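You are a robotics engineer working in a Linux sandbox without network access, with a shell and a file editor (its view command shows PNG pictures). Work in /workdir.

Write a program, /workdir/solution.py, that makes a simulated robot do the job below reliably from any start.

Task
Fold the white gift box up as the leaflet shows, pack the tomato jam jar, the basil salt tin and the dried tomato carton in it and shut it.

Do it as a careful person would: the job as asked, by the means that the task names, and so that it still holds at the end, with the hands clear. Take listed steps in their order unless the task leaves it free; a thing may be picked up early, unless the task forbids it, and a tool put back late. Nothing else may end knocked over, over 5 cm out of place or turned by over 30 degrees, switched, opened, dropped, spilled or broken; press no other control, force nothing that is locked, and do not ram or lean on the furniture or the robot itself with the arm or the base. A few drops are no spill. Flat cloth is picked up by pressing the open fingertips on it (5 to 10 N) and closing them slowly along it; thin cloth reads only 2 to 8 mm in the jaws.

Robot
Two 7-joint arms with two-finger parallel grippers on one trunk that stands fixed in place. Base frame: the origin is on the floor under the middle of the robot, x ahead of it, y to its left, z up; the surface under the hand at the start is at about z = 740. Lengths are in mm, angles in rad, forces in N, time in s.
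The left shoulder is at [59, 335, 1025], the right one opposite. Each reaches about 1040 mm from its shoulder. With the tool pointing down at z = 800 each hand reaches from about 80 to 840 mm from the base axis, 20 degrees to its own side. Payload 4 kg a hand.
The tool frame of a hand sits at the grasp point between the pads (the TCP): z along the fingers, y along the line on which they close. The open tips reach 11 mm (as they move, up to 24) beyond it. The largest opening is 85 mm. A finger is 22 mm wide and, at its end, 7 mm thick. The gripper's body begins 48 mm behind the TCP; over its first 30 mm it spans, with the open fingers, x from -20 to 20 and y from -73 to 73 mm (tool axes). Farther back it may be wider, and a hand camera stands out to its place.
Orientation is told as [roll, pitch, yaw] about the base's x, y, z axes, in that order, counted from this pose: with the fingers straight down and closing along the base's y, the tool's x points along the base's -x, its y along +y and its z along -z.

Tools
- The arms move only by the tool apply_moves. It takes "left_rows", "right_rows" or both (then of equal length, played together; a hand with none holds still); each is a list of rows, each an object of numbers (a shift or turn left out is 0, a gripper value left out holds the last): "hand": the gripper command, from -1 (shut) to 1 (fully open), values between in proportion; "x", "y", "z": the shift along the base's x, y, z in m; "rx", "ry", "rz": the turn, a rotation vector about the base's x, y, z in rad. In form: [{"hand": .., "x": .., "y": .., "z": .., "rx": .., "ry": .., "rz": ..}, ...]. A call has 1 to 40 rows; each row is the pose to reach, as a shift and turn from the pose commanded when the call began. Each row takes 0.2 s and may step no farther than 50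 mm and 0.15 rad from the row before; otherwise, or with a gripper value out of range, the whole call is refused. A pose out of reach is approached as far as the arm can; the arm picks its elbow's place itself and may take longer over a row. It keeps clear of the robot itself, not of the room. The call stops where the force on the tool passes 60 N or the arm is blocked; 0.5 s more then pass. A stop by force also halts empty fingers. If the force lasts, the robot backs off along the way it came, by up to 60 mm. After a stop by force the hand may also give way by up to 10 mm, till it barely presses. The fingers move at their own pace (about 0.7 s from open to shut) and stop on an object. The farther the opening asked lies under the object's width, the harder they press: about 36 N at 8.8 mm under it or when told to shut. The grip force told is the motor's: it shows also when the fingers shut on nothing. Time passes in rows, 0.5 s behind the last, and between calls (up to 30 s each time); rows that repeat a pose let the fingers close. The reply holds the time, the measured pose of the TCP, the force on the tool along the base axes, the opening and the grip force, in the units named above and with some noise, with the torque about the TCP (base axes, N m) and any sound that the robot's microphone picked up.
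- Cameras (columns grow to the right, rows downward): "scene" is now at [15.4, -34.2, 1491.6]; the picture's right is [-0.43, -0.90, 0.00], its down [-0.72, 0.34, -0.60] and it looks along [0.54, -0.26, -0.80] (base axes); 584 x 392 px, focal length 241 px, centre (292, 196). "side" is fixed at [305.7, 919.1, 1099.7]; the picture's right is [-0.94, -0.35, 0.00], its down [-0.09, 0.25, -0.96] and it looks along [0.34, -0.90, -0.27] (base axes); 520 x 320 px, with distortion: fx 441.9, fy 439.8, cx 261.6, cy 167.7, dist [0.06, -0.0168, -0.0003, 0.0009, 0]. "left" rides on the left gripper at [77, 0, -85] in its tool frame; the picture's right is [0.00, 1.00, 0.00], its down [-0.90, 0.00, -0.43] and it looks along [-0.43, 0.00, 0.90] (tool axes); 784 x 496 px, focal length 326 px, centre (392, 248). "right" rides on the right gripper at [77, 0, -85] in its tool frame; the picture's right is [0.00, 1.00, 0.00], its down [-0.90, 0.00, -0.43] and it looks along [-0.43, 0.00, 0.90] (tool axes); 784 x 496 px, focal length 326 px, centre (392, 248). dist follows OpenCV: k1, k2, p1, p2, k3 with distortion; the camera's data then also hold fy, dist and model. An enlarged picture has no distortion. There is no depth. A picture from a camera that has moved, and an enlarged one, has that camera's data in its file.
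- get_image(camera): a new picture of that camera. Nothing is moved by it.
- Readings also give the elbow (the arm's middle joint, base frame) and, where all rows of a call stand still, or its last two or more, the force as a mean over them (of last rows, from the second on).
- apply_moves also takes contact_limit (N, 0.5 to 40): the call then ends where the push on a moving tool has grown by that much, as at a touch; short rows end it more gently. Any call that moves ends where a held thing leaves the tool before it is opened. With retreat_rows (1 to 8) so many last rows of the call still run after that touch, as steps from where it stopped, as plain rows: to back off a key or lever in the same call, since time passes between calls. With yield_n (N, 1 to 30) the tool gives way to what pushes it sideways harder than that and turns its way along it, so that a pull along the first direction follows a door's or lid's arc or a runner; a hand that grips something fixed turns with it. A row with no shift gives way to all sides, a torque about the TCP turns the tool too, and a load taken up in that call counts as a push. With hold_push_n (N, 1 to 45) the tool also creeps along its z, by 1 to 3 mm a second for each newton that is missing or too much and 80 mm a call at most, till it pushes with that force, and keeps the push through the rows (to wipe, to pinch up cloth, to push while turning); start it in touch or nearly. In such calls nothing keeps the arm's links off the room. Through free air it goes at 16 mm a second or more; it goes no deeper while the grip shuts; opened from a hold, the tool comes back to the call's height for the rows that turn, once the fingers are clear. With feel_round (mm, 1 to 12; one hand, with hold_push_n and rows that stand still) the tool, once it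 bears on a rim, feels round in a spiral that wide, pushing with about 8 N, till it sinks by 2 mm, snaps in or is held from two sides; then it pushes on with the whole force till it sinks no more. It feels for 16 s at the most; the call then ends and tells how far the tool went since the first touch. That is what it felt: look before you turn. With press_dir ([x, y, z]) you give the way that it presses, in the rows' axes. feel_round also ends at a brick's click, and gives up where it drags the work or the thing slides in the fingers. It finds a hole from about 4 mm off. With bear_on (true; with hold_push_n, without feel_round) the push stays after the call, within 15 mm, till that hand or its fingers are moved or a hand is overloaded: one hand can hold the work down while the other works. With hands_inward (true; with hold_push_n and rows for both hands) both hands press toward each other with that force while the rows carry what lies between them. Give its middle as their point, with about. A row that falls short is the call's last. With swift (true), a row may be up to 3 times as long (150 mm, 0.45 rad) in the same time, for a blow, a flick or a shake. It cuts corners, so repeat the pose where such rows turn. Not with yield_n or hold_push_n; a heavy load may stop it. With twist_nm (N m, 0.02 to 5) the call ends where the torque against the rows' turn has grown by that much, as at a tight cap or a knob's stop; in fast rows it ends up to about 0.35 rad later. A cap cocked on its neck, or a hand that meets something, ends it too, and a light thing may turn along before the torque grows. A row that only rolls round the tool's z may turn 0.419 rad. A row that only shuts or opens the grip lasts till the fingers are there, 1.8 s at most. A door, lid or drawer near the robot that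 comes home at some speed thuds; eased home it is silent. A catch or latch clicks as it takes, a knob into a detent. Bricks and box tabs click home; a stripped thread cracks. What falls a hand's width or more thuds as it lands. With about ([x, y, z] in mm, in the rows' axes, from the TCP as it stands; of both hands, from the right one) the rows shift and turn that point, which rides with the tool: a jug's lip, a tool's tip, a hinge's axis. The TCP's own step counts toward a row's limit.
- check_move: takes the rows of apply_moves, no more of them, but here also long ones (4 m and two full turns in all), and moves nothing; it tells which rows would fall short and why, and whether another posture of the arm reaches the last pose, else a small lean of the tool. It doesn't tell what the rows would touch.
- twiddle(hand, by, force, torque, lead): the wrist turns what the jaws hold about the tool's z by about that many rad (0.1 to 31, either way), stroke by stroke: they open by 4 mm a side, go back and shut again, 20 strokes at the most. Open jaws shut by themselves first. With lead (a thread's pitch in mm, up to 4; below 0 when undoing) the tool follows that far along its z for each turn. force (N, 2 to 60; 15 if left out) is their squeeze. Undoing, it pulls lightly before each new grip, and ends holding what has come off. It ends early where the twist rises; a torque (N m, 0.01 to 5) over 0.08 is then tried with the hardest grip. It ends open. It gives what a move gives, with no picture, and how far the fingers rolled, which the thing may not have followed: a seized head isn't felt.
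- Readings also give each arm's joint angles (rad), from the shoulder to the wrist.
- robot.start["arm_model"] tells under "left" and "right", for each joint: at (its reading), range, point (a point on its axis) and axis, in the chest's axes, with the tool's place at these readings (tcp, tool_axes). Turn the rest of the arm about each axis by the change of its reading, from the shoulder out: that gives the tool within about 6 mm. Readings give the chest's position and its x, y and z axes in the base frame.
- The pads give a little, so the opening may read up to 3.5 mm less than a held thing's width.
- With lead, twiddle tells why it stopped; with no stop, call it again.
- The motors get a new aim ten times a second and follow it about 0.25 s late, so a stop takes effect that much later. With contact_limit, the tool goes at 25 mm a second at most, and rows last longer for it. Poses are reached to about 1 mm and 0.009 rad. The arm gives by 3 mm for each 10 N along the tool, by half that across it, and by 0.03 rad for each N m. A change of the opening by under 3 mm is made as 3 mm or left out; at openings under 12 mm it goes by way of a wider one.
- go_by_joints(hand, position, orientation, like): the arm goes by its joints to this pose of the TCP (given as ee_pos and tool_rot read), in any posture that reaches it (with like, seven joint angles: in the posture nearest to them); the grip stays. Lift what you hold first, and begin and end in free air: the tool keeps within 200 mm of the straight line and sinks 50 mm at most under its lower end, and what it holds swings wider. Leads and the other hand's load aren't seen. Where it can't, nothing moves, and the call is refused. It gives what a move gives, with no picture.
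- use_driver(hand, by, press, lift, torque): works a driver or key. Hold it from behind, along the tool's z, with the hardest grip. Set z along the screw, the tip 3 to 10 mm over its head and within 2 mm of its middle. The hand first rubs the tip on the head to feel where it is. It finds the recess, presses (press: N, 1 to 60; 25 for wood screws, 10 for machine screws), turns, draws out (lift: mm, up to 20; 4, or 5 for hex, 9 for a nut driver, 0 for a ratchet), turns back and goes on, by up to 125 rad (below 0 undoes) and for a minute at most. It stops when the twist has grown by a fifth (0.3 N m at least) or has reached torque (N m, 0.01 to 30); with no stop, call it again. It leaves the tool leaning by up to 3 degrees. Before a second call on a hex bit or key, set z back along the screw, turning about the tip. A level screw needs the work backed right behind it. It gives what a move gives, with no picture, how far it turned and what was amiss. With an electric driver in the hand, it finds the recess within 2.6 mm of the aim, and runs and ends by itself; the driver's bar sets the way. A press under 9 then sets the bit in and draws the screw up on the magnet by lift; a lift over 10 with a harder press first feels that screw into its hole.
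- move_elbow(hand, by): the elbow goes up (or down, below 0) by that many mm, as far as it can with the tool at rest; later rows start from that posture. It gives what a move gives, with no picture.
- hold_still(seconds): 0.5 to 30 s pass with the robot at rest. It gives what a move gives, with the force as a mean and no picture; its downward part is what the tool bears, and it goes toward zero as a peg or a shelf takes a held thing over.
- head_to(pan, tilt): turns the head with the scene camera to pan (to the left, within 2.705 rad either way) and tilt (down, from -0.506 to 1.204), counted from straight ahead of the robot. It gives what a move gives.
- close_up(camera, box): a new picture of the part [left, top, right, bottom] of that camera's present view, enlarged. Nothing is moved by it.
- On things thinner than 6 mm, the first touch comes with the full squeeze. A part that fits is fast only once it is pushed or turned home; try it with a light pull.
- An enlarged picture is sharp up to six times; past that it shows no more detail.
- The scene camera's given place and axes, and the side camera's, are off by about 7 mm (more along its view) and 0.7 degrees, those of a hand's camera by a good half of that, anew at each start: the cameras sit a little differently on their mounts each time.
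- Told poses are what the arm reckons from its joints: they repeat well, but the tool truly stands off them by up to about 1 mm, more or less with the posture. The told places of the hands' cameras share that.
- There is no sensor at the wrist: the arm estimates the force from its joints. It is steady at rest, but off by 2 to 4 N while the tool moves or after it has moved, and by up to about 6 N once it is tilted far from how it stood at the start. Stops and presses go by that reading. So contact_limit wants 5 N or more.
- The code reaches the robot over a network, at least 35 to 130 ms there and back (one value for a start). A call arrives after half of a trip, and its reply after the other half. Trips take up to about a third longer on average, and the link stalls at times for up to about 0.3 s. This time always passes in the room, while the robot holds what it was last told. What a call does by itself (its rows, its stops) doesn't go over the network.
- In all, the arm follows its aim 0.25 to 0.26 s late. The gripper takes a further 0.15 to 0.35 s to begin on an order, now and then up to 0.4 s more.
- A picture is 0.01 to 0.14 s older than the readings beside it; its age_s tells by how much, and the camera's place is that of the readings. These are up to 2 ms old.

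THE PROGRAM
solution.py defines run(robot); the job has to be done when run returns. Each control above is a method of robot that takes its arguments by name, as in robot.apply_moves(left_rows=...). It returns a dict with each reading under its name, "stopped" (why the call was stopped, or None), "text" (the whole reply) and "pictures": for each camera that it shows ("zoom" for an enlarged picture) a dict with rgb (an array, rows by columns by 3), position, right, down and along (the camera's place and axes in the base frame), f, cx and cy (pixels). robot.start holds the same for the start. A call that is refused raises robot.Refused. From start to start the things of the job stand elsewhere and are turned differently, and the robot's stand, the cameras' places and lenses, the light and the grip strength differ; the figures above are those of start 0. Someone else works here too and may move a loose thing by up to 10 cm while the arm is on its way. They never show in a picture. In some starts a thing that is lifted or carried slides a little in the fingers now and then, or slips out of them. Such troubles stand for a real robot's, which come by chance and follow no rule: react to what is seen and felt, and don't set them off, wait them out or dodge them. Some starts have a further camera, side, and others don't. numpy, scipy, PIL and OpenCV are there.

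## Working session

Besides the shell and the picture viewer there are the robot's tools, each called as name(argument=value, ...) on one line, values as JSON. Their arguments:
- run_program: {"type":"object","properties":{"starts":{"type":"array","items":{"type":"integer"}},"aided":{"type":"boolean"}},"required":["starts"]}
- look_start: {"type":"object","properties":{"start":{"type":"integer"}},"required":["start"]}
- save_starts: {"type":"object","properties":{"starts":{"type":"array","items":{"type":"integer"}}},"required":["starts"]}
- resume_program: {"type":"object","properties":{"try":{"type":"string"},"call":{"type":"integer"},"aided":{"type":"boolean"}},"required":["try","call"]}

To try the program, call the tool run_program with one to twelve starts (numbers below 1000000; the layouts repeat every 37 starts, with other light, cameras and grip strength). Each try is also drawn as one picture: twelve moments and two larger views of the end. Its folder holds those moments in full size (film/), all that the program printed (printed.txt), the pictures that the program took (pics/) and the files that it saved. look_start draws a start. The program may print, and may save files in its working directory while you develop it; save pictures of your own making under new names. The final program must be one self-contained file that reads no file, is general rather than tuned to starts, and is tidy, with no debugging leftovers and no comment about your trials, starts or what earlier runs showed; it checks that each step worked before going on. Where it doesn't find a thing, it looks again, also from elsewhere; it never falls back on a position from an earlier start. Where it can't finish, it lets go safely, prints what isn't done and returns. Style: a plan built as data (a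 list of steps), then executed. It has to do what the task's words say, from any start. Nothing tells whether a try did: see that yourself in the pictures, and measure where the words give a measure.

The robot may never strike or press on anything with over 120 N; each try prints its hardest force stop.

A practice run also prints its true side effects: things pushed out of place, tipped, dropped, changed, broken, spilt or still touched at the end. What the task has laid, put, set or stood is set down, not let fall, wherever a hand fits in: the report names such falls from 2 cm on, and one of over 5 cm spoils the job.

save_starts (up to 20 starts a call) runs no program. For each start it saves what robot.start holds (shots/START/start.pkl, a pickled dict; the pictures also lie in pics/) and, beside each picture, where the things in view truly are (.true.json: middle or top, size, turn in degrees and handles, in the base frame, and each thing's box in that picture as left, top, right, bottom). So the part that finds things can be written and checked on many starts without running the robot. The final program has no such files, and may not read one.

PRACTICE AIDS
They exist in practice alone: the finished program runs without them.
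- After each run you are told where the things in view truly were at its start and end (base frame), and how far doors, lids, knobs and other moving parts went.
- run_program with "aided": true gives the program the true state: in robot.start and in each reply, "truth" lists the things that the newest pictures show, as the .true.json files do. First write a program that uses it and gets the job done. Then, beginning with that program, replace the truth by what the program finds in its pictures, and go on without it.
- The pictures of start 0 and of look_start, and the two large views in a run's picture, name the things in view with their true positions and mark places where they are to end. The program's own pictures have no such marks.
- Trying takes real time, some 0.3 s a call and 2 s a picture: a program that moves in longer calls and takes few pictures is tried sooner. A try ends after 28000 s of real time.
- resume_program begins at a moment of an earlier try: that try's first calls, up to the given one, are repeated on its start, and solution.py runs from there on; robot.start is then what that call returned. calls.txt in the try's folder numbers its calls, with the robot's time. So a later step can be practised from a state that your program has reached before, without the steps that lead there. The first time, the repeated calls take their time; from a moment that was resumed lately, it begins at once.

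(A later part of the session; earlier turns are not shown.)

run_program(starts=[740,778,816,855,895,934,973,1012,1052,1092,1131,1172], aided=true)

```text
start 740: the program ran to its end; ended at 726 s after 359 calls; force stops 0; side effects: none; picture: runs/068_start740/film.png
truly, at the start (base frame, mm): white gift box middle [616.0, 43.0, 741.0], turned -6.0 degrees; tomato jam jar middle [821.0, -77.0, 759.0], turned -108.0 degrees; white gift box inside top [616.0, 45.0, 743.0], turned -6.0 degrees; basil salt tin middle [482.0, -131.0, 753.0], turned 73.0 degrees; dried tomato carton middle [725.0, -250.0, 753.0], turned -149.0 degrees; white gift box left back ear middle [517.0, 159.0, 741.0], turned to 0.0 degrees (shut 90.0, open 0.0); white gift box left side middle [506.0, 54.0, 741.0], turned to 0.0 degrees (shut 90.0, open 0.0); white gift box left lid wing middle [537.0, 261.0, 741.0], turned to 0.0 degrees (shut 90.0, open 0.0); white gift box back wall middle [627.0, 148.0, 741.0], turned to -0.0 degrees (shut 90.0, open 0.0); white gift box inner wall middle [600.0, -116.0, 741.0], turned to 0.0 degrees (shut 90.0, open 0.0); white gift box left front ear middle [495.0, -53.0, 741.0], turned to -0.0 degrees (shut 90.0, open 0.0); white gift box wall top middle [603.0, -89.0, 741.0], turned to -0.0 degrees (shut 90.0, open 0.0); white gift box lid middle [637.0, 248.0, 741.0], turned to 0.0 degrees (shut 90.0, open 0.0); white gift box front wall middle [605.0, -62.0, 741.0], turned to -0.0 degrees (shut 90.0, open 0.0); white gift box lid flap middle [646.0, 344.0, 741.0], turned to 0.0 degrees (shut 90.0, open 0.0); white gift box right back ear middle [736.0, 137.0, 741.0], turned to 0.0 degrees (shut 90.0, open 0.0)
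truly, at the end (base frame, mm): white gift box middle [547.0, 170.0, 741.0], turned 90.0 degrees; tomato jam jar middle [564.0, 208.0, 762.0], turned -36.0 degrees; white gift box inside top [546.0, 170.0, 743.0], turned 90.0 degrees; basil salt tin middle [565.0, 136.0, 756.0], turned 119.0 degrees; dried tomato carton middle [501.0, 171.0, 756.0], turned -90.0 degrees; white gift box left lid wing middle [543.0, 88.0, 769.0], turned to 92.6 degrees (shut 90.0, open 0.0); white gift box right lid wing middle [543.0, 251.0, 769.0], turned to 92.2 degrees (shut 90.0, open 0.0); white gift box left side middle [547.0, 83.0, 766.0], turned to 90.3 degrees (shut 90.0, open 0.0); white gift box right side middle [547.0, 256.0, 766.0], turned to 89.4 degrees (shut 90.0, open 0.0); white gift box lid middle [540.0, 170.0, 788.0], turned to 93.7 degrees (shut 90.0, open 0.0); white gift box left back ear middle [469.0, 110.0, 765.0], turned to 89.4 degrees (shut 90.0, open 0.0); white gift box right back ear middle [469.0, 229.0, 766.0], turned to 89.5 degrees (shut 90.0, open 0.0); white gift box left front ear middle [626.0, 113.0, 765.0], turned to 89.6 degrees (shut 90.0, open 0.0); white gift box right front ear middle [626.0, 227.0, 766.0], turned to 89.6 degrees (shut 90.0, open 0.0); white gift box wall top middle [626.0, 170.0, 790.0], turned to 85.6 degrees (shut 90.0, open 0.0); white gift box lid flap middle [617.0, 170.0, 767.0], turned to 86.0 degrees (shut 90.0, open 0.0)
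truly, parts that move: white gift box left back ear turns from 90 (shut) to 0 (open) degrees: 0 at the start, -71.8 to 172 on the way, 89.4 at the end; white gift box left side turns from 90 (shut) to 0 (open) degrees: 0 at the start, 0 to 159.9 on the way, 90.3 at the end; white gift box left lid wing turns from 90 (shut) to 0 (open) degrees: 0 at the start, 0 to 172 on the way, 92.6 at the end; white gift box back wall turns from 90 (shut) to 0 (open) degrees: -0 at the start, -2.3 to 90.5 on the way, 87.5 at the end; white gift box inner wall turns from 90 (shut) to 0 (open) degrees: 0 at the start, 0 to 127.8 on the way, 93.5 at the end; white gift box left front ear turns from 90 (shut) to 0 (open) degrees: -0 at the start, -71.8 to 165.1 on the way, 89.6 at the end; white gift box wall top turns from 90 (shut) to 0 (open) degrees: -0 at the start, -0 to 90.2 on the way, 85.6 at the end; white gift box lid turns from 90 (shut) to 0 (open) degrees: 0 at the start, -1.1 to 93.7 on the way, 93.7 at the end
The box is folded, packed and shut.

start 778: the program ran to its end; ended at 737 s after 366 calls; force stops 0; side effects: none; picture: runs/068_start778/film.png
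truly, at the start (base frame, mm): white gift box middle [601.0, 156.0, 741.0], turned 54.0 degrees; tomato jam jar middle [643.0, -249.0, 759.0], turned -57.0 degrees; white gift box inside top [599.0, 157.0, 743.0], turned 54.0 degrees; basil salt tin middle [623.0, -103.0, 753.0], turned -84.0 degrees; dried tomato carton middle [753.0, -199.0, 753.0], turned -139.0 degrees; white gift box left back ear middle [451.0, 129.0, 741.0], turned to 0.0 degrees (shut 90.0, open 0.0); white gift box left lid wing middle [373.0, 199.0, 741.0], turned to 0.0 degrees (shut 90.0, open 0.0); white gift box back wall middle [516.0, 219.0, 741.0], turned to -0.0 degrees (shut 90.0, open 0.0); white gift box left side middle [535.0, 67.0, 741.0], turned to 0.0 degrees (shut 90.0, open 0.0); white gift box lid middle [435.0, 278.0, 741.0], turned to 0.0 degrees (shut 90.0, open 0.0); white gift box left front ear middle [622.0, 3.0, 741.0], turned to -0.0 degrees (shut 90.0, open 0.0); white gift box lid flap middle [358.0, 335.0, 741.0], turned to 0.0 degrees (shut 90.0, open 0.0); white gift box right back ear middle [582.0, 307.0, 741.0], turned to 0.0 degrees (shut 90.0, open 0.0); white gift box right lid wing middle [492.0, 361.0, 741.0], turned to 0.0 degrees (shut 90.0, open 0.0); white gift box right side middle [667.0, 245.0, 741.0], turned to 0.0 degrees (shut 90.0, open 0.0); white gift box front wall middle [686.0, 93.0, 741.0], turned to -0.0 degrees (shut 90.0, open 0.0)
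truly, at the end (base frame, mm): white gift box middle [550.0, 168.0, 741.0], turned 91.0 degrees; tomato jam jar middle [564.0, 206.0, 762.0], turned 26.0 degrees; white gift box inside top [548.0, 168.0, 743.0], turned 91.0 degrees; basil salt tin middle [564.0, 135.0, 756.0], turned -35.0 degrees; dried tomato carton middle [501.0, 170.0, 756.0], turned -90.0 degrees; white gift box left lid wing middle [548.0, 87.0, 770.0], turned to 92.7 degrees (shut 90.0, open 0.0); white gift box right lid wing middle [547.0, 250.0, 770.0], turned to 92.4 degrees (shut 90.0, open 0.0); white gift box left side middle [551.0, 82.0, 766.0], turned to 90.1 degrees (shut 90.0, open 0.0); white gift box right side middle [549.0, 255.0, 766.0], turned to 89.2 degrees (shut 90.0, open 0.0); white gift box lid middle [544.0, 168.0, 788.0], turned to 91.3 degrees (shut 90.0, open 0.0); white gift box left back ear middle [472.0, 108.0, 765.0], turned to 89.9 degrees (shut 90.0, open 0.0); white gift box right back ear middle [471.0, 227.0, 766.0], turned to 89.5 degrees (shut 90.0, open 0.0); white gift box right front ear middle [628.0, 227.0, 766.0], turned to 89.6 degrees (shut 90.0, open 0.0); white gift box wall top middle [628.0, 169.0, 790.0], turned to 81.3 degrees (shut 90.0, open 0.0); white gift box left front ear middle [629.0, 112.0, 765.0], turned to 89.6 degrees (shut 90.0, open 0.0); white gift box lid flap middle [621.0, 169.0, 768.0], turned to 88.8 degrees (shut 90.0, open 0.0)
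truly, parts that move: white gift box left back ear turns from 90 (shut) to 0 (open) degrees: 0 at the start, -62.3 to 171.7 on the way, 89.9 at the end; white gift box left lid wing turns from 90 (shut) to 0 (open) degrees: 0 at the start, 0 to 172 on the way, 92.7 at the end; white gift box back wall turns from 90 (shut) to 0 (open) degrees: -0 at the start, -1.1 to 90.5 on the way, 89.5 at the end; white gift box left side turns from 90 (shut) to 0 (open) degrees: 0 at the start, 0 to 157.2 on the way, 90.1 at the end; white gift box lid turns from 90 (shut) to 0 (open) degrees: 0 at the start, -1.1 to 91.3 on the way, 91.3 at the end; white gift box left front ear turns from 90 (shut) to 0 (open) degrees: -0 at the start, -62.3 to 167 on the way, 89.6 at the end; white gift box lid flap turns from 90 (shut) to 0 (open) degrees: 0 at the start, 0 to 109 on the way, 88.8 at the end; white gift box right back ear turns from 90 (shut) to 0 (open) degrees: 0 at the start, -76.1 to 172 on the way, 89.5 at the end
The box is folded, packed and shut.

start 816: the program ran to its end; ended at 806 s after 387 calls; force stops 0; side effects: none; picture: runs/068_start816/film.png
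truly, at the start (base frame, mm): white gift box middle [667.0, 118.0, 741.0], turned -7.0 degrees; tomato jam jar middle [701.0, -174.0, 759.0], turned -21.0 degrees; white gift box inside top [667.0, 120.0, 743.0], turned -7.0 degrees; basil salt tin middle [469.0, -187.0, 753.0], turned 25.0 degrees; dried tomato carton middle [564.0, -135.0, 753.0], turned -12.0 degrees; white gift box left side middle [557.0, 132.0, 741.0], turned to 0.0 degrees (shut 90.0, open 0.0); white gift box left front ear middle [544.0, 25.0, 741.0], turned to -0.0 degrees (shut 90.0, open 0.0); white gift box left back ear middle [569.0, 236.0, 741.0], turned to 0.0 degrees (shut 90.0, open 0.0); white gift box inner wall middle [647.0, -41.0, 741.0], turned to 0.0 degrees (shut 90.0, open 0.0); white gift box wall top middle [651.0, -14.0, 741.0], turned to -0.0 degrees (shut 90.0, open 0.0); white gift box front wall middle [654.0, 13.0, 741.0], turned to -0.0 degrees (shut 90.0, open 0.0); white gift box back wall middle [679.0, 223.0, 741.0], turned to -0.0 degrees (shut 90.0, open 0.0); white gift box left lid wing middle [592.0, 338.0, 741.0], turned to 0.0 degrees (shut 90.0, open 0.0)
truly, at the end (base frame, mm): white gift box middle [549.0, 170.0, 741.0], turned 90.0 degrees; tomato jam jar middle [565.0, 207.0, 762.0], turned 34.0 degrees; white gift box inside top [547.0, 170.0, 743.0], turned 90.0 degrees; basil salt tin middle [565.0, 134.0, 756.0], turned 75.0 degrees; dried tomato carton middle [502.0, 171.0, 756.0], turned 90.0 degrees; white gift box right lid wing middle [545.0, 251.0, 770.0], turned to 93.3 degrees (shut 90.0, open 0.0); white gift box left lid wing middle [545.0, 89.0, 770.0], turned to 92.6 degrees (shut 90.0, open 0.0); white gift box right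 side middle [549.0, 257.0, 766.0], turned to 89.3 degrees (shut 90.0, open 0.0); white gift box left side middle [549.0, 83.0, 766.0], turned to 89.3 degrees (shut 90.0, open 0.0); white gift box lid middle [542.0, 170.0, 789.0], turned to 93.1 degrees (shut 90.0, open 0.0); white gift box left back ear middle [471.0, 110.0, 766.0], turned to 89.4 degrees (shut 90.0, open 0.0); white gift box right back ear middle [471.0, 230.0, 766.0], turned to 89.6 degrees (shut 90.0, open 0.0); white gift box right front ear middle [628.0, 228.0, 766.0], turned to 89.6 degrees (shut 90.0, open 0.0); white gift box left front ear middle [628.0, 112.0, 766.0], turned to 89.6 degrees (shut 90.0, open 0.0); white gift box wall top middle [628.0, 170.0, 790.0], turned to 80.1 degrees (shut 90.0, open 0.0); white gift box lid flap middle [619.0, 170.0, 769.0], turned to 86.6 degrees (shut 90.0, open 0.0)
truly, parts that move: white gift box left side turns from 90 (shut) to 0 (open) degrees: 0 at the start, 0 to 159.9 on the way, 89.3 at the end; white gift box left front ear turns from 90 (shut) to 0 (open) degrees: -0 at the start, -71.1 to 167.2 on the way, 89.6 at the end; white gift box left back ear turns from 90 (shut) to 0 (open) degrees: 0 at the start, -71.1 to 172 on the way, 89.4 at the end; white gift box inner wall turns from 90 (shut) to 0 (open) degrees: 0 at the start, 0 to 119.7 on the way, 99 at the end; white gift box wall top turns from 90 (shut) to 0 (open) degrees: -0 at the start, -0 to 83.8 on the way, 80.1 at the end; white gift box front wall turns from 90 (shut) to 0 (open) degrees: -0 at the start, -0 to 90.5 on the way, 89.5 at the end; white gift box back wall turns from 90 (shut) to 0 (open) degrees: -0 at the start, -1.3 to 90.5 on the way, 87.4 at the end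; white gift box left lid wing turns from 90 (shut) to 0 (open) degrees: 0 at the start, 0 to 172 on the way, 92.6 at the end
pack the dried tomato carton: the dried tomato carton isn't between the fingers
The box is folded, packed and shut.

start 855: the program ran to its end; ended at 727 s after 348 calls; force stops 0; side effects: none; picture: runs/068_start855/film.png
truly, at the start (base frame, mm): white gift box middle [597.0, 168.0, 741.0], turned 64.0 degrees; tomato jam jar middle [598.0, -97.0, 759.0], turned 9.0 degrees; white gift box inside top [596.0, 168.0, 743.0], turned 64.0 degrees; basil salt tin middle [475.0, -203.0, 753.0], turned -123.0 degrees; dried tomato carton middle [805.0, -182.0, 753.0], turned 0.0 degrees; white gift box back wall middle [502.0, 214.0, 741.0], turned to -0.0 degrees (shut 90.0, open 0.0); white gift box lid middle [412.0, 257.0, 741.0], turned to 0.0 degrees (shut 90.0, open 0.0); white gift box right back ear middle [551.0, 313.0, 741.0], turned to 0.0 degrees (shut 90.0, open 0.0); white gift box right lid wing middle [452.0, 349.0, 741.0], turned to 0.0 degrees (shut 90.0, open 0.0); white gift box left back ear middle [455.0, 114.0, 741.0], turned to 0.0 degrees (shut 90.0, open 0.0); white gift box left lid wing middle [365.0, 168.0, 741.0], turned to 0.0 degrees (shut 90.0, open 0.0); white gift box right side middle [645.0, 267.0, 741.0], turned to 0.0 degrees (shut 90.0, open 0.0); white gift box left side middle [549.0, 68.0, 741.0], turned to 0.0 degrees (shut 90.0, open 0.0); white gift box lid flap middle [325.0, 299.0, 741.0], turned to 0.0 degrees (shut 90.0, open 0.0); white gift box front wall middle [693.0, 122.0, 741.0], turned to -0.0 degrees (shut 90.0, open 0.0); white gift box right front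 ear middle [742.0, 221.0, 741.0], turned to -0.0 degrees (shut 90.0, open 0.0)
truly, at the end (base frame, mm): white gift box middle [551.0, 169.0, 741.0], turned 90.0 degrees; tomato jam jar middle [566.0, 209.0, 762.0], turned 56.0 degrees; white gift box inside top [549.0, 169.0, 743.0], turned 90.0 degrees; basil salt tin middle [566.0, 138.0, 756.0], turned -71.0 degrees; dried tomato carton middle [503.0, 174.0, 756.0], turned 90.0 degrees; white gift box left lid wing middle [547.0, 88.0, 770.0], turned to 92.8 degrees (shut 90.0, open 0.0); white gift box right lid wing middle [546.0, 250.0, 770.0], turned to 92.1 degrees (shut 90.0, open 0.0); white gift box left side middle [551.0, 82.0, 766.0], turned to 89.9 degrees (shut 90.0, open 0.0); white gift box right side middle [550.0, 256.0, 766.0], turned to 89.3 degrees (shut 90.0, open 0.0); white gift box lid middle [544.0, 169.0, 788.0], turned to 93.5 degrees (shut 90.0, open 0.0); white gift box left back ear middle [473.0, 109.0, 766.0], turned to 89.4 degrees (shut 90.0, open 0.0); white gift box right back ear middle [472.0, 228.0, 766.0], turned to 89.5 degrees (shut 90.0, open 0.0); white gift box right front ear middle [629.0, 227.0, 766.0], turned to 89.6 degrees (shut 90.0, open 0.0); white gift box left front ear middle [629.0, 112.0, 766.0], turned to 89.6 degrees (shut 90.0, open 0.0); white gift box wall top middle [629.0, 169.0, 790.0], turned to 83.6 degrees (shut 90.0, open 0.0); white gift box lid flap middle [621.0, 169.0, 767.0], turned to 86.2 degrees (shut 90.0, open 0.0)
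truly, parts that move: white gift box back wall turns from 90 (shut) to 0 (open) degrees: -0 at the start, -2.5 to 90.5 on the way, 87.4 at the end; white gift box lid turns from 90 (shut) to 0 (open) degrees: 0 at the start, -1.3 to 93.5 on the way, 93.5 at the end; white gift box right back ear turns from 90 (shut) to 0 (open) degrees: 0 at the start, -76.6 to 172 on the way, 89.5 at the end; white gift box right lid wing turns from 90 (shut) to 0 (open) degrees: 0 at the start, 0 to 172 on the way, 92.1 at the end; white gift box left back ear turns from 90 (shut) to 0 (open) degrees: 0 at the start, -71.3 to 172 on the way, 89.4 at the end; white gift box left lid wing turns from 90 (shut) to 0 (open) degrees: 0 at the start, 0 to 172 on the way, 92.8 at the end; white gift box right side turns from 90 (shut) to 0 (open) degrees: 0 at the start, 0 to 160.8 on the way, 89.3 at the end; white gift box left side turns from 90 (shut) to 0 (open) degrees: 0 at the start, 0 to 159.8 on the way, 89.9 at the end
The box is folded, packed and shut.

start 895: the program ran to its end; ended at 889 s after 437 calls; force stops 0; side effects: none; picture: runs/068_start895/film.png
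truly, at the start (base frame, mm): white gift box middle [619.0, 89.0, 741.0], turned -2.0 degrees; tomato jam jar middle [601.0, -136.0, 759.0], turned -37.0 degrees; white gift box inside top [620.0, 90.0, 743.0], turned -2.0 degrees; basil salt tin middle [678.0, -221.0, 753.0], turned 57.0 degrees; dried tomato carton middle [577.0, -221.0, 753.0], turned -161.0 degrees; white gift box left back ear middle [514.0, 198.0, 741.0], turned to 0.0 degrees (shut 90.0, open 0.0); white gift box left side middle [509.0, 93.0, 741.0], turned to 0.0 degrees (shut 90.0, open 0.0); white gift box back wall middle [624.0, 194.0, 741.0], turned to -0.0 degrees (shut 90.0, open 0.0); white gift box left lid wing middle [528.0, 302.0, 741.0], turned to 0.0 degrees (shut 90.0, open 0.0); white gift box lid middle [628.0, 295.0, 741.0], turned to 0.0 degrees (shut 90.0, open 0.0); white gift box left front ear middle [504.0, -14.0, 741.0], turned to -0.0 degrees (shut 90.0, open 0.0); white gift box inner wall middle [613.0, -71.0, 741.0], turned to 0.0 degrees (shut 90.0, open 0.0); white gift box right back ear middle [734.0, 189.0, 741.0], turned to 0.0 degrees (shut 90.0, open 0.0); white gift box front wall middle [615.0, -17.0, 741.0], turned to -0.0 degrees (shut 90.0, open 0.0); white gift box wall top middle [614.0, -44.0, 741.0], turned to -0.0 degrees (shut 90.0, open 0.0); white gift box lid flap middle [632.0, 391.0, 741.0], turned to 0.0 degrees (shut 90.0, open 0.0)
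truly, at the end (base frame, mm): white gift box middle [549.0, 170.0, 741.0], turned 90.0 degrees; tomato jam jar middle [564.0, 206.0, 762.0], turned 11.0 degrees; white gift box inside top [547.0, 170.0, 743.0], turned 90.0 degrees; basil salt tin middle [565.0, 133.0, 756.0], turned 136.0 degrees; dried tomato carton middle [502.0, 169.0, 756.0], turned -90.0 degrees; white gift box right lid wing middle [545.0, 251.0, 770.0], turned to 92.5 degrees (shut 90.0, open 0.0); white gift box left lid wing middle [545.0, 88.0, 770.0], turned to 92.7 degrees (shut 90.0, open 0.0); white gift box right side middle [549.0, 256.0, 766.0], turned to 89.3 degrees (shut 90.0, open 0.0); white gift box left side middle [549.0, 83.0, 766.0], turned to 90.1 degrees (shut 90.0, open 0.0); white gift box lid middle [542.0, 170.0, 789.0], turned to 93.3 degrees (shut 90.0, open 0.0); white gift box right back ear middle [470.0, 229.0, 766.0], turned to 89.4 degrees (shut 90.0, open 0.0); white gift box left back ear middle [470.0, 110.0, 765.0], turned to 89.4 degrees (shut 90.0, open 0.0); white gift box right front ear middle [627.0, 227.0, 766.0], turned to 89.6 degrees (shut 90.0, open 0.0); white gift box wall top middle [627.0, 170.0, 790.0], turned to 85.6 degrees (shut 90.0, open 0.0); white gift box left front ear middle [627.0, 112.0, 765.0], turned to 89.6 degrees (shut 90.0, open 0.0); white gift box lid flap middle [619.0, 170.0, 768.0], turned to 86.4 degrees (shut 90.0, open 0.0)
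truly, parts that move: white gift box left back ear turns from 90 (shut) to 0 (open) degrees: 0 at the start, -71.9 to 172 on the way, 89.4 at the end; white gift box left side turns from 90 (shut) to 0 (open) degrees: 0 at the start, 0 to 159.9 on the way, 90.1 at the end; white gift box back wall turns from 90 (shut) to 0 (open) degrees: -0 at the start, -2.4 to 90.5 on the way, 87.4 at the end; white gift box left lid wing turns from 90 (shut) to 0 (open) degrees: 0 at the start, 0 to 172 on the way, 92.7 at the end; white gift box lid turns from 90 (shut) to 0 (open) degrees: 0 at the start, -1.2 to 93.3 on the way, 93.3 at the end; white gift box left front ear turns from 90 (shut) to 0 (open) degrees: -0 at the start, -72 to 167.4 on the way, 89.6 at the end; white gift box inner wall turns from 90 (shut) to 0 (open) degrees: 0 at the start, 0 to 130.1 on the way, 93.6 at the end; white gift box right back ear turns from 90 (shut) to 0 (open) degrees: 0 at the start, -75.9 to 172 on the way, 89.4 at the end
  ! 336 carry:1229 stopped in row 4 (right hand): the held thing left the tool; the commanded pose is now the measured one
pack the basil salt tin: stopped in row 4 (right hand): the held thing left the tool; the commanded pose is now the measured one
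The box is folded, packed and shut.

start 934: the program ran to its end; ended at 826 s after 407 calls; force stops 0; side effects: none; picture: runs/068_start934/film.png
truly, at the start (base frame, mm): white gift box middle [611.0, 55.0, 741.0], turned -14.0 degrees; tomato jam jar middle [842.0, -130.0, 759.0], turned -26.0 degrees; white gift box inside top [611.0, 56.0, 743.0], turned -14.0 degrees; basil salt tin middle [516.0, -178.0, 753.0], turned -115.0 degrees; dried tomato carton middle [666.0, -224.0, 753.0], turned -47.0 degrees; white gift box left back ear middle [530.0, 184.0, 741.0], turned to 0.0 degrees (shut 90.0, open 0.0); white gift box left side middle [504.0, 82.0, 741.0], turned to 0.0 degrees (shut 90.0, open 0.0); white gift box back wall middle [637.0, 157.0, 741.0], turned to -0.0 degrees (shut 90.0, open 0.0); white gift box left lid wing middle [565.0, 282.0, 741.0], turned to 0.0 degrees (shut 90.0, open 0.0); white gift box left front ear middle [477.0, -22.0, 741.0], turned to -0.0 degrees (shut 90.0, open 0.0); white gift box lid middle [662.0, 255.0, 741.0], turned to 0.0 degrees (shut 90.0, open 0.0); white gift box front wall middle [585.0, -48.0, 741.0], turned to -0.0 degrees (shut 90.0, open 0.0); white gift box right back ear middle [744.0, 130.0, 741.0], turned to 0.0 degrees (shut 90.0, open 0.0); white gift box wall top middle [578.0, -74.0, 741.0], turned to -0.0 degrees (shut 90.0, open 0.0); white gift box right side middle [718.0, 28.0, 741.0], turned to 0.0 degrees (shut 90.0, open 0.0); white gift box inner wall middle [572.0, -100.0, 741.0], turned to 0.0 degrees (shut 90.0, open 0.0)
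truly, at the end (base frame, mm): white gift box middle [548.0, 167.0, 741.0], turned 90.0 degrees; tomato jam jar middle [565.0, 207.0, 762.0], turned 30.0 degrees; white gift box inside top [547.0, 167.0, 743.0], turned 90.0 degrees; basil salt tin middle [566.0, 134.0, 756.0], turned -63.0 degrees; dried tomato carton middle [503.0, 169.0, 756.0], turned 91.0 degrees; white gift box left lid wing middle [544.0, 85.0, 770.0], turned to 92.6 degrees (shut 90.0, open 0.0); white gift box right lid wing middle [544.0, 248.0, 770.0], turned to 92.6 degrees (shut 90.0, open 0.0); white gift box left side middle [549.0, 80.0, 766.0], turned to 90.0 degrees (shut 90.0, open 0.0); white gift box right side middle [548.0, 253.0, 766.0], turned to 89.3 degrees (shut 90.0, open 0.0); white gift box lid middle [541.0, 167.0, 788.0], turned to 93.4 degrees (shut 90.0, open 0.0); white gift box left back ear middle [470.0, 107.0, 765.0], turned to 90.0 degrees (shut 90.0, open 0.0); white gift box right back ear middle [470.0, 226.0, 766.0], turned to 90.2 degrees (shut 90.0, open 0.0); white gift box left front ear middle [627.0, 110.0, 766.0], turned to 89.6 degrees (shut 90.0, open 0.0); white gift box wall top middle [627.0, 167.0, 790.0], turned to 81.1 degrees (shut 90.0, open 0.0); white gift box right front ear middle [626.0, 225.0, 766.0], turned to 89.6 degrees (shut 90.0, open 0.0); white gift box lid flap middle [618.0, 167.0, 767.0], turned to 86.3 degrees (shut 90.0, open 0.0)
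truly, parts that move: white gift box left back ear turns from 90 (shut) to 0 (open) degrees: 0 at the start, -72.4 to 172 on the way, 90 at the end; white gift box left side turns from 90 (shut) to 0 (open) degrees: 0 at the start, 0 to 159.9 on the way, 90 at the end; white gift box back wall turns from 90 (shut) to 0 (open) degrees: -0 at the start, -1.3 to 90.5 on the way, 87.5 at the end; white gift box left lid wing turns from 90 (shut) to 0 (open) degrees: 0 at the start, 0 to 172 on the way, 92.6 at the end; white gift box left front ear turns from 90 (shut) to 0 (open) degrees: -0 at the start, -72.4 to 164.6 on the way, 89.6 at the end; white gift box lid turns from 90 (shut) to 0 (open) degrees: 0 at the start, -1 to 93.4 on the way, 93.4 at the end; white gift box front wall turns from 90 (shut) to 0 (open) degrees: -0 at the start, -0 to 90.5 on the way, 89.5 at the end; white gift box right back ear turns from 90 (shut) to 0 (open) degrees: 0 at the start, -76.3 to 172 on the way, 90.2 at the end
The box is folded, packed and shut.

start 973: the program ran to its end; ended at 715 s after 356 calls; force stops 0; side effects: none; picture: runs/068_start973/film.png
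truly, at the start (base frame, mm): white gift box middle [623.0, 115.0, 741.0], turned 74.0 degrees; tomato jam jar middle [666.0, -299.0, 759.0], turned -117.0 degrees; white gift box inside top [622.0, 116.0, 743.0], turned 74.0 degrees; basil salt tin middle [623.0, -148.0, 753.0], turned -24.0 degrees; dried tomato carton middle [761.0, -235.0, 753.0], turned 29.0 degrees; white gift box back wall middle [522.0, 144.0, 741.0], turned to -0.0 degrees (shut 90.0, open 0.0); white gift box right back ear middle [553.0, 250.0, 741.0], turned to 0.0 degrees (shut 90.0, open 0.0); white gift box lid middle [425.0, 172.0, 741.0], turned to 0.0 degrees (shut 90.0, open 0.0); white gift box right lid wing middle [450.0, 270.0, 741.0], turned to 0.0 degrees (shut 90.0, open 0.0); white gift box left back ear middle [492.0, 38.0, 741.0], turned to 0.0 degrees (shut 90.0, open 0.0); white gift box right side middle [654.0, 221.0, 741.0], turned to 0.0 degrees (shut 90.0, open 0.0); white gift box left lid wing middle [394.0, 77.0, 741.0], turned to 0.0 degrees (shut 90.0, open 0.0); white gift box left side middle [593.0, 9.0, 741.0], turned to 0.0 degrees (shut 90.0, open 0.0); white gift box lid flap middle [333.0, 199.0, 741.0], turned to 0.0 degrees (shut 90.0, open 0.0); white gift box front wall middle [725.0, 86.0, 741.0], turned to -0.0 degrees (shut 90.0, open 0.0); white gift box right front ear middle [757.0, 192.0, 741.0], turned to -0.0 degrees (shut 90.0, open 0.0)
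truly, at the end (base frame, mm): white gift box middle [550.0, 169.0, 741.0], turned 90.0 degrees; tomato jam jar middle [566.0, 206.0, 762.0], turned -10.0 degrees; white gift box inside top [548.0, 169.0, 743.0], turned 90.0 degrees; basil salt tin middle [566.0, 135.0, 756.0], turned 29.0 degrees; dried tomato carton middle [503.0, 171.0, 756.0], turned 89.0 degrees; white gift box left lid wing middle [546.0, 88.0, 770.0], turned to 92.6 degrees (shut 90.0, open 0.0); white gift box right lid wing middle [546.0, 251.0, 770.0], turned to 92.1 degrees (shut 90.0, open 0.0); white gift box left side middle [550.0, 83.0, 766.0], turned to 89.7 degrees (shut 90.0, open 0.0); white gift box right side middle [549.0, 256.0, 766.0], turned to 89.3 degrees (shut 90.0, open 0.0); white gift box lid middle [543.0, 169.0, 788.0], turned to 92.9 degrees (shut 90.0, open 0.0); white gift box left back ear middle [472.0, 110.0, 766.0], turned to 90.4 degrees (shut 90.0, open 0.0); white gift box right back ear middle [471.0, 229.0, 766.0], turned to 89.4 degrees (shut 90.0, open 0.0); white gift box right front ear middle [628.0, 227.0, 766.0], turned to 89.6 degrees (shut 90.0, open 0.0); white gift box wall top middle [628.0, 170.0, 790.0], turned to 81.0 degrees (shut 90.0, open 0.0); white gift box left front ear middle [628.0, 112.0, 766.0], turned to 89.6 degrees (shut 90.0, open 0.0); white gift box lid flap middle [620.0, 170.0, 768.0], turned to 86.9 degrees (shut 90.0, open 0.0)
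truly, parts that move: white gift box back wall turns from 90 (shut) to 0 (open) degrees: -0 at the start, -1.3 to 90.5 on the way, 87.9 at the end; white gift box right back ear turns from 90 (shut) to 0 (open) degrees: 0 at the start, -76.7 to 171.7 on the way, 89.4 at the end; white gift box lid turns from 90 (shut) to 0 (open) degrees: 0 at the start, -1.1 to 92.9 on the way, 92.9 at the end; white gift box right lid wing turns from 90 (shut) to 0 (open) degrees: 0 at the start, 0 to 172 on the way, 92.1 at the end; white gift box left back ear turns from 90 (shut) to 0 (open) degrees: 0 at the start, -64.7 to 172 on the way, 90.4 at the end; white gift box right side turns from 90 (shut) to 0 (open) degrees: 0 at the start, 0 to 160.8 on the way, 89.3 at the end; white gift box left lid wing turns from 90 (shut) to 0 (open) degrees: 0 at the start, 0 to 172 on the way, 92.6 at the end; white gift box left side turns from 90 (shut) to 0 (open) degrees: 0 at the start, 0 to 157.9 on the way, 89.7 at the end
The box is folded, packed and shut.

start 1012: the program ran to its end; ended at 726 s after 364 calls; force stops 0; side effects: none; picture: runs/068_start1012/film.png
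truly, at the start (base frame, mm): white gift box middle [600.0, 50.0, 741.0], turned 31.0 degrees; tomato jam jar middle [572.0, -159.0, 759.0], turned 79.0 degrees; white gift box inside top [599.0, 51.0, 743.0], turned 31.0 degrees; basil salt tin middle [730.0, -282.0, 753.0], turned 122.0 degrees; dried tomato carton middle [782.0, -169.0, 753.0], turned 60.0 degrees; white gift box back wall middle [546.0, 141.0, 741.0], turned to -0.0 degrees (shut 90.0, open 0.0); white gift box lid middle [494.0, 227.0, 741.0], turned to 0.0 degrees (shut 90.0, open 0.0); white gift box left back ear middle [451.0, 83.0, 741.0], turned to 0.0 degrees (shut 90.0, open 0.0); white gift box left lid wing middle [406.0, 178.0, 741.0], turned to 0.0 degrees (shut 90.0, open 0.0); white gift box right back ear middle [641.0, 197.0, 741.0], turned to 0.0 degrees (shut 90.0, open 0.0); white gift box right lid wing middle [579.0, 281.0, 741.0], turned to 0.0 degrees (shut 90.0, open 0.0); white gift box left side middle [505.0, -7.0, 741.0], turned to 0.0 degrees (shut 90.0, open 0.0); white gift box lid flap middle [445.0, 309.0, 741.0], turned to 0.0 degrees (shut 90.0, open 0.0); white gift box right side middle [695.0, 107.0, 741.0], turned to 0.0 degrees (shut 90.0, open 0.0); white gift box left front ear middle [560.0, -99.0, 741.0], turned to -0.0 degrees (shut 90.0, open 0.0); white gift box front wall middle [654.0, -41.0, 741.0], turned to -0.0 degrees (shut 90.0, open 0.0)
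truly, at the end (base frame, mm): white gift box middle [549.0, 168.0, 741.0], turned 90.0 degrees; tomato jam jar middle [566.0, 207.0, 762.0], turned 129.0 degrees; white gift box inside top [547.0, 169.0, 743.0], turned 90.0 degrees; basil salt tin middle [566.0, 137.0, 756.0], turned -133.0 degrees; dried tomato carton middle [502.0, 173.0, 756.0], turned 89.0 degrees; white gift box left lid wing middle [544.0, 87.0, 770.0], turned to 92.4 degrees (shut 90.0, open 0.0); white gift box right lid wing middle [545.0, 250.0, 770.0], turned to 91.9 degrees (shut 90.0, open 0.0); white gift box left side middle [548.0, 82.0, 766.0], turned to 89.5 degrees (shut 90.0, open 0.0); white gift box right side middle [549.0, 255.0, 766.0], turned to 89.3 degrees (shut 90.0, open 0.0); white gift box lid middle [542.0, 169.0, 788.0], turned to 93.3 degrees (shut 90.0, open 0.0); white gift box left back ear middle [470.0, 109.0, 766.0], turned to 89.5 degrees (shut 90.0, open 0.0); white gift box right back ear middle [471.0, 229.0, 766.0], turned to 89.9 degrees (shut 90.0, open 0.0); white gift box left front ear middle [627.0, 111.0, 766.0], turned to 89.6 degrees (shut 90.0, open 0.0); white gift box wall top middle [627.0, 168.0, 790.0], turned to 80.5 degrees (shut 90.0, open 0.0); white gift box right front ear middle [628.0, 226.0, 766.0], turned to 89.6 degrees (shut 90.0, open 0.0); white gift box lid flap middle [619.0, 168.0, 768.0], turned to 86.4 degrees (shut 90.0, open 0.0)
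truly, parts that move: white gift box back wall turns from 90 (shut) to 0 (open) degrees: -0 at the start, -1.2 to 90.5 on the way, 87.5 at the end; white gift box lid turns from 90 (shut) to 0 (open) degrees: 0 at the start, -1.1 to 93.3 on the way, 93.3 at the end; white gift box left back ear turns from 90 (shut) to 0 (open) degrees: 0 at the start, -73.5 to 171.5 on the way, 89.5 at the end; white gift box left lid wing turns from 90 (shut) to 0 (open) degrees: 0 at the start, 0 to 172 on the way, 92.4 at the end; white gift box right back ear turns from 90 (shut) to 0 (open) degrees: 0 at the start, -75.8 to 171.9 on the way, 89.9 at the end; white gift box right lid wing turns from 90 (shut) to 0 (open) degrees: 0 at the start, 0 to 172 on the way, 91.9 at the end; white gift box left side turns from 90 (shut) to 0 (open) degrees: 0 at the start, 0 to 160.2 on the way, 89.5 at the end; white gift box lid flap turns from 90 (shut) to 0 (open) degrees: 0 at the start, 0 to 106.1 on the way, 86.4 at the end
The box is folded, packed and shut.

start 1052: the program ran to its end; ended at 755 s after 360 calls; force stops 0; side effects: none; picture: runs/068_start1052/film.png
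truly, at the start (base frame, mm): white gift box middle [619.0, -58.0, 741.0], turned 104.0 degrees; tomato jam jar middle [895.0, -178.0, 759.0], turned 169.0 degrees; white gift box inside top [618.0, -59.0, 743.0], turned 104.0 degrees; basil salt tin middle [723.0, -240.0, 753.0], turned -15.0 degrees; dried tomato carton middle [617.0, -297.0, 753.0], turned -10.0 degrees; white gift box right side middle [592.0, 49.0, 741.0], turned to 0.0 degrees (shut 90.0, open 0.0); white gift box right back ear middle [490.0, 22.0, 741.0], turned to 0.0 degrees (shut 90.0, open 0.0); white gift box right front ear middle [696.0, 75.0, 741.0], turned to -0.0 degrees (shut 90.0, open 0.0); white gift box left back ear middle [545.0, -191.0, 741.0], turned to 0.0 degrees (shut 90.0, open 0.0); white gift box right lid wing middle [391.0, -13.0, 741.0], turned to 0.0 degrees (shut 90.0, open 0.0); white gift box back wall middle [517.0, -85.0, 741.0], turned to -0.0 degrees (shut 90.0, open 0.0); white gift box left lid wing middle [441.0, -208.0, 741.0], turned to 0.0 degrees (shut 90.0, open 0.0); white gift box left side middle [647.0, -166.0, 741.0], turned to 0.0 degrees (shut 90.0, open 0.0); white gift box front wall middle [722.0, -32.0, 741.0], turned to -0.0 degrees (shut 90.0, open 0.0); white gift box lid middle [419.0, -110.0, 741.0], turned to -0.0 degrees (shut 90.0, open 0.0); white gift box wall top middle [748.0, -25.0, 741.0], turned to -0.0 degrees (shut 90.0, open 0.0)
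truly, at the end (base frame, mm): white gift box middle [550.0, 168.0, 741.0], turned 90.0 degrees; tomato jam jar middle [567.0, 207.0, 762.0], turned -111.0 degrees; white gift box inside top [548.0, 168.0, 743.0], turned 90.0 degrees; basil salt tin middle [567.0, 135.0, 756.0], turned 68.0 degrees; dried tomato carton middle [504.0, 170.0, 756.0], turned 90.0 degrees; white gift box left lid wing middle [546.0, 87.0, 770.0], turned to 92.6 degrees (shut 90.0, open 0.0); white gift box right lid wing middle [545.0, 249.0, 770.0], turned to 92.9 degrees (shut 90.0, open 0.0); white gift box left side middle [550.0, 82.0, 766.0], turned to 90.0 degrees (shut 90.0, open 0.0); white gift box right side middle [549.0, 255.0, 766.0], turned to 89.3 degrees (shut 90.0, open 0.0); white gift box lid middle [543.0, 168.0, 788.0], turned to 93.0 degrees (shut 90.0, open 0.0); white gift box left back ear middle [472.0, 108.0, 765.0], turned to 90.2 degrees (shut 90.0, open 0.0); white gift box right back ear middle [471.0, 228.0, 766.0], turned to 89.4 degrees (shut 90.0, open 0.0); white gift box right front ear middle [628.0, 226.0, 766.0], turned to 89.6 degrees (shut 90.0, open 0.0); white gift box left front ear middle [628.0, 112.0, 766.0], turned to 89.6 degrees (shut 90.0, open 0.0); white gift box wall top middle [628.0, 169.0, 790.0], turned to 85.5 degrees (shut 90.0, open 0.0); white gift box lid flap middle [620.0, 169.0, 767.0], turned to 86.8 degrees (shut 90.0, open 0.0)
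truly, parts that move: white gift box right side turns from 90 (shut) to 0 (open) degrees: 0 at the start, 0 to 160.9 on the way, 89.3 at the end; white gift box right back ear turns from 90 (shut) to 0 (open) degrees: 0 at the start, -76.7 to 172 on the way, 89.4 at the end; white gift box right front ear turns from 90 (shut) to 0 (open) degrees: -0 at the start, -76.7 to 168 on the way, 89.6 at the end; white gift box left back ear turns from 90 (shut) to 0 (open) degrees: 0 at the start, -73.8 to 172 on the way, 90.2 at the end; white gift box right lid wing turns from 90 (shut) to 0 (open) degrees: 0 at the start, 0 to 172 on the way, 92.9 at the end; white gift box back wall turns from 90 (shut) to 0 (open) degrees: -0 at the start, -2.4 to 90.5 on the way, 88 at the end; white gift box left lid wing turns from 90 (shut) to 0 (open) degrees: 0 at the start, 0 to 172 on the way, 92.6 at the end; white gift box left side turns from 90 (shut) to 0 (open) degrees: 0 at the start, 0 to 160.2 on the way, 90 at the end
The box is folded, packed and shut.

start 1092: the program ran to its end; ended at 680 s after 344 calls; force stops 0; side effects: none; picture: runs/068_start1092/film.png
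truly, at the start (base frame, mm): white gift box middle [543.0, 70.0, 741.0], turned 82.0 degrees; tomato jam jar middle [776.0, -75.0, 759.0], turned 177.0 degrees; white gift box inside top [542.0, 70.0, 743.0], turned 82.0 degrees; basil salt tin middle [490.0, -127.0, 753.0], turned -69.0 degrees; dried tomato carton middle [597.0, -149.0, 753.0], turned 21.0 degrees; white gift box right back ear middle [454.0, 194.0, 741.0], turned to 0.0 degrees (shut 90.0, open 0.0); white gift box right lid wing middle [350.0, 198.0, 741.0], turned to 0.0 degrees (shut 90.0, open 0.0); white gift box left side middle [528.0, -40.0, 741.0], turned to 0.0 degrees (shut 90.0, open 0.0); white gift box back wall middle [439.0, 84.0, 741.0], turned to -0.0 degrees (shut 90.0, open 0.0); white gift box lid middle [339.0, 98.0, 741.0], turned to 0.0 degrees (shut 90.0, open 0.0); white gift box left back ear middle [424.0, -25.0, 741.0], turned to 0.0 degrees (shut 90.0, open 0.0); white gift box left front ear middle [635.0, -54.0, 741.0], turned to -0.0 degrees (shut 90.0, open 0.0); white gift box right side middle [559.0, 179.0, 741.0], turned to 0.0 degrees (shut 90.0, open 0.0); white gift box lid flap middle [244.0, 111.0, 741.0], turned to 0.0 degrees (shut 90.0, open 0.0); white gift box left lid wing middle [322.0, -1.0, 741.0], turned to 0.0 degrees (shut 90.0, open 0.0); white gift box right front ear middle [665.0, 165.0, 741.0], turned to -0.0 degrees (shut 90.0, open 0.0)
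truly, at the end (base frame, mm): white gift box middle [550.0, 170.0, 741.0], turned 90.0 degrees; tomato jam jar middle [565.0, 207.0, 762.0], turned -133.0 degrees; white gift box inside top [548.0, 170.0, 743.0], turned 90.0 degrees; basil salt tin middle [565.0, 135.0, 756.0], turned -26.0 degrees; dried tomato carton middle [501.0, 171.0, 756.0], turned 90.0 degrees; white gift box left lid wing middle [546.0, 88.0, 770.0], turned to 92.6 degrees (shut 90.0, open 0.0); white gift box right lid wing middle [545.0, 251.0, 770.0], turned to 92.1 degrees (shut 90.0, open 0.0); white gift box left side middle [550.0, 83.0, 766.0], turned to 89.8 degrees (shut 90.0, open 0.0); white gift box right side middle [550.0, 256.0, 766.0], turned to 89.3 degrees (shut 90.0, open 0.0); white gift box lid middle [543.0, 170.0, 788.0], turned to 93.2 degrees (shut 90.0, open 0.0); white gift box left back ear middle [472.0, 110.0, 766.0], turned to 90.0 degrees (shut 90.0, open 0.0); white gift box right back ear middle [471.0, 229.0, 766.0], turned to 89.4 degrees (shut 90.0, open 0.0); white gift box right front ear middle [628.0, 228.0, 766.0], turned to 89.6 degrees (shut 90.0, open 0.0); white gift box left front ear middle [629.0, 113.0, 766.0], turned to 89.6 degrees (shut 90.0, open 0.0); white gift box wall top middle [628.0, 170.0, 790.0], turned to 84.4 degrees (shut 90.0, open 0.0); white gift box lid flap middle [620.0, 170.0, 768.0], turned to 86.5 degrees (shut 90.0, open 0.0)
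truly, parts that move: white gift box right back ear turns from 90 (shut) to 0 (open) degrees: 0 at the start, -75.9 to 172 on the way, 89.4 at the end; white gift box right lid wing turns from 90 (shut) to 0 (open) degrees: 0 at the start, 0 to 172 on the way, 92.1 at the end; white gift box left side turns from 90 (shut) to 0 (open) degrees: 0 at the start, 0 to 159.8 on the way, 89.8 at the end; white gift box back wall turns from 90 (shut) to 0 (open) degrees: -0 at the start, -2.3 to 90.5 on the way, 87.6 at the end; white gift box lid turns from 90 (shut) to 0 (open) degrees: 0 at the start, -1.1 to 93.2 on the way, 93.2 at the end; white gift box left back ear turns from 90 (shut) to 0 (open) degrees: 0 at the start, -71.3 to 172 on the way, 90 at the end; white gift box left front ear turns from 90 (shut) to 0 (open) degrees: -0 at the start, -71.3 to 166.4 on the way, 89.6 at the end; white gift box right side turns from 90 (shut) to 0 (open) degrees: 0 at the start, 0 to 160.7 on the way, 89.3 at the end
The box is folded, packed and shut.

start 1131: the program ran to its end; ended at 729 s after 359 calls; force stops 0; side effects: none; picture: runs/068_start1131/film.png
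truly, at the start (base frame, mm): white gift box middle [580.0, 83.0, 741.0], turned 98.0 degrees; tomato jam jar middle [849.0, -31.0, 759.0], turned 105.0 degrees; white gift box inside top [578.0, 82.0, 743.0], turned 98.0 degrees; basil salt tin middle [788.0, -170.0, 753.0], turned -85.0 degrees; dried tomato carton middle [616.0, -236.0, 753.0], turned 145.0 degrees; white gift box right side middle [564.0, 192.0, 741.0], turned to 0.0 degrees (shut 90.0, open 0.0); white gift box right back ear middle [460.0, 177.0, 741.0], turned to 0.0 degrees (shut 90.0, open 0.0); white gift box back wall middle [476.0, 67.0, 741.0], turned to -0.0 degrees (shut 90.0, open 0.0); white gift box right front ear middle [670.0, 208.0, 741.0], turned to -0.0 degrees (shut 90.0, open 0.0); white gift box right lid wing middle [358.0, 152.0, 741.0], turned to 0.0 degrees (shut 90.0, open 0.0); white gift box front wall middle [685.0, 98.0, 741.0], turned to -0.0 degrees (shut 90.0, open 0.0); white gift box lid middle [376.0, 53.0, 741.0], turned to -0.0 degrees (shut 90.0, open 0.0); white gift box wall top middle [712.0, 102.0, 741.0], turned to -0.0 degrees (shut 90.0, open 0.0); white gift box left side middle [596.0, -27.0, 741.0], turned to 0.0 degrees (shut 90.0, open 0.0); white gift box left back ear middle [492.0, -42.0, 741.0], turned to 0.0 degrees (shut 90.0, open 0.0); white gift box inner wall middle [739.0, 106.0, 741.0], turned to 0.0 degrees (shut 90.0, open 0.0)
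truly, at the end (base frame, mm): white gift box middle [549.0, 170.0, 741.0], turned 90.0 degrees; tomato jam jar middle [564.0, 206.0, 762.0], turned 155.0 degrees; white gift box inside top [548.0, 170.0, 743.0], turned 90.0 degrees; basil salt tin middle [563.0, 134.0, 756.0], turned -29.0 degrees; dried tomato carton middle [502.0, 172.0, 756.0], turned -90.0 degrees; white gift box left lid wing middle [545.0, 89.0, 769.0], turned to 92.6 degrees (shut 90.0, open 0.0); white gift box right lid wing middle [545.0, 251.0, 769.0], turned to 92.2 degrees (shut 90.0, open 0.0); white gift box left side middle [550.0, 83.0, 766.0], turned to 89.6 degrees (shut 90.0, open 0.0); white gift box right side middle [549.0, 257.0, 766.0], turned to 89.4 degrees (shut 90.0, open 0.0); white gift box lid middle [542.0, 170.0, 788.0], turned to 93.6 degrees (shut 90.0, open 0.0); white gift box left back ear middle [471.0, 110.0, 766.0], turned to 89.5 degrees (shut 90.0, open 0.0); white gift box right back ear middle [471.0, 230.0, 766.0], turned to 89.6 degrees (shut 90.0, open 0.0); white gift box left front ear middle [628.0, 113.0, 766.0], turned to 89.6 degrees (shut 90.0, open 0.0); white gift box right front ear middle [628.0, 228.0, 766.0], turned to 89.6 degrees (shut 90.0, open 0.0); white gift box wall top middle [628.0, 170.0, 790.0], turned to 79.3 degrees (shut 90.0, open 0.0); white gift box lid flap middle [620.0, 170.0, 767.0], turned to 86.1 degrees (shut 90.0, open 0.0)
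truly, parts that move: white gift box right side turns from 90 (shut) to 0 (open) degrees: 0 at the start, 0 to 160.9 on the way, 89.4 at the end; white gift box right back ear turns from 90 (shut) to 0 (open) degrees: 0 at the start, -76.4 to 171.9 on the way, 89.6 at the end; white gift box back wall turns from 90 (shut) to 0 (open) degrees: -0 at the start, -1.3 to 90.6 on the way, 87.5 at the end; white gift box right front ear turns from 90 (shut) to 0 (open) degrees: -0 at the start, -76.4 to 165.8 on the way, 89.6 at the end; white gift box right lid wing turns from 90 (shut) to 0 (open) degrees: 0 at the start, 0 to 172 on the way, 92.2 at the end; white gift box front wall turns from 90 (shut) to 0 (open) degrees: -0 at the start, -0 to 90.5 on the way, 89.5 at the end; white gift box lid turns from 90 (shut) to 0 (open) degrees: -0 at the start, -1.1 to 93.6 on the way, 93.6 at the end; white gift box wall top turns from 90 (shut) to 0 (open) degrees: -0 at the start, -0 to 83.9 on the way, 79.3 at the end
  ! 307 pick:1203 stopped in row 4 (right hand): the held thing left the tool; the commanded pose is now the measured one
The box is folded, packed and shut.

start 1172: the program ran to its end; ended at 813 s after 403 calls; force stops 0; side effects: none; picture: runs/068_start1172/film.png
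truly, at the start (base frame, mm): white gift box middle [531.0, -4.0, 741.0], turned 126.0 degrees; tomato jam jar middle [759.0, -112.0, 759.0], turned 126.0 degrees; white gift box inside top [530.0, -5.0, 743.0], turned 126.0 degrees; basil salt tin middle [942.0, -69.0, 753.0], turned -76.0 degrees; dried tomato carton middle [847.0, -115.0, 753.0], turned 128.0 degrees; white gift box right side middle [467.0, 86.0, 741.0], turned to 0.0 degrees (shut 90.0, open 0.0); white gift box left lid wing middle [419.0, -207.0, 741.0], turned to 0.0 degrees (shut 90.0, open 0.0); white gift box right front ear middle [554.0, 149.0, 741.0], turned to -0.0 degrees (shut 90.0, open 0.0); white gift box right back ear middle [381.0, 25.0, 741.0], turned to 0.0 degrees (shut 90.0, open 0.0); white gift box left back ear middle [510.0, -155.0, 741.0], turned to 0.0 degrees (shut 90.0, open 0.0); white gift box front wall middle [617.0, 58.0, 741.0], turned to -0.0 degrees (shut 90.0, open 0.0); white gift box lid middle [363.0, -124.0, 741.0], turned to 0.0 degrees (shut 90.0, open 0.0); white gift box back wall middle [445.0, -65.0, 741.0], turned to -0.0 degrees (shut 90.0, open 0.0); white gift box wall top middle [639.0, 74.0, 741.0], turned to -0.0 degrees (shut 90.0, open 0.0); white gift box lid flap middle [285.0, -180.0, 741.0], turned to 0.0 degrees (shut 90.0, open 0.0); white gift box right lid wing middle [302.0, -44.0, 741.0], turned to 0.0 degrees (shut 90.0, open 0.0)
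truly, at the end (base frame, mm): white gift box middle [548.0, 169.0, 741.0], turned 90.0 degrees; tomato jam jar middle [563.0, 205.0, 762.0], turned 180.0 degrees; white gift box inside top [546.0, 169.0, 743.0], turned 90.0 degrees; basil salt tin middle [563.0, 133.0, 756.0], turned -36.0 degrees; dried tomato carton middle [500.0, 170.0, 756.0], turned -90.0 degrees; white gift box left lid wing middle [544.0, 88.0, 769.0], turned to 92.5 degrees (shut 90.0, open 0.0); white gift box right lid wing middle [543.0, 250.0, 769.0], turned to 92.5 degrees (shut 90.0, open 0.0); white gift box left side middle [548.0, 82.0, 766.0], turned to 90.0 degrees (shut 90.0, open 0.0); white gift box right side middle [548.0, 255.0, 766.0], turned to 89.4 degrees (shut 90.0, open 0.0); white gift box lid middle [541.0, 169.0, 788.0], turned to 93.7 degrees (shut 90.0, open 0.0); white gift box left back ear middle [470.0, 109.0, 765.0], turned to 89.5 degrees (shut 90.0, open 0.0); white gift box right back ear middle [469.0, 228.0, 766.0], turned to 89.5 degrees (shut 90.0, open 0.0); white gift box right front ear middle [626.0, 226.0, 766.0], turned to 89.6 degrees (shut 90.0, open 0.0); white gift box left front ear middle [626.0, 112.0, 766.0], turned to 89.6 degrees (shut 90.0, open 0.0); white gift box wall top middle [626.0, 169.0, 790.0], turned to 83.9 degrees (shut 90.0, open 0.0); white gift box lid flap middle [618.0, 169.0, 767.0], turned to 86.0 degrees (shut 90.0, open 0.0)
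truly, parts that move: white gift box right side turns from 90 (shut) to 0 (open) degrees: 0 at the start, 0 to 161 on the way, 89.4 at the end; white gift box left lid wing turns from 90 (shut) to 0 (open) degrees: 0 at the start, 0 to 172 on the way, 92.5 at the end; white gift box right front ear turns from 90 (shut) to 0 (open) degrees: -0 at the start, -77.5 to 166.5 on the way, 89.6 at the end; white gift box right back ear turns from 90 (shut) to 0 (open) degrees: 0 at the start, -77.5 to 171.7 on the way, 89.5 at the end; white gift box left back ear turns from 90 (shut) to 0 (open) degrees: 0 at the start, -59.3 to 172 on the way, 89.5 at the end; white gift box front wall turns from 90 (shut) to 0 (open) degrees: -0 at the start, -0 to 90.6 on the way, 89.4 at the end; white gift box lid turns from 90 (shut) to 0 (open) degrees: 0 at the start, -1.3 to 93.7 on the way, 93.7 at the end; white gift box back wall turns from 90 (shut) to 0 (open) degrees: -0 at the start, -2.4 to 90.6 on the way, 87.5 at the end
The box is folded, packed and shut.
```

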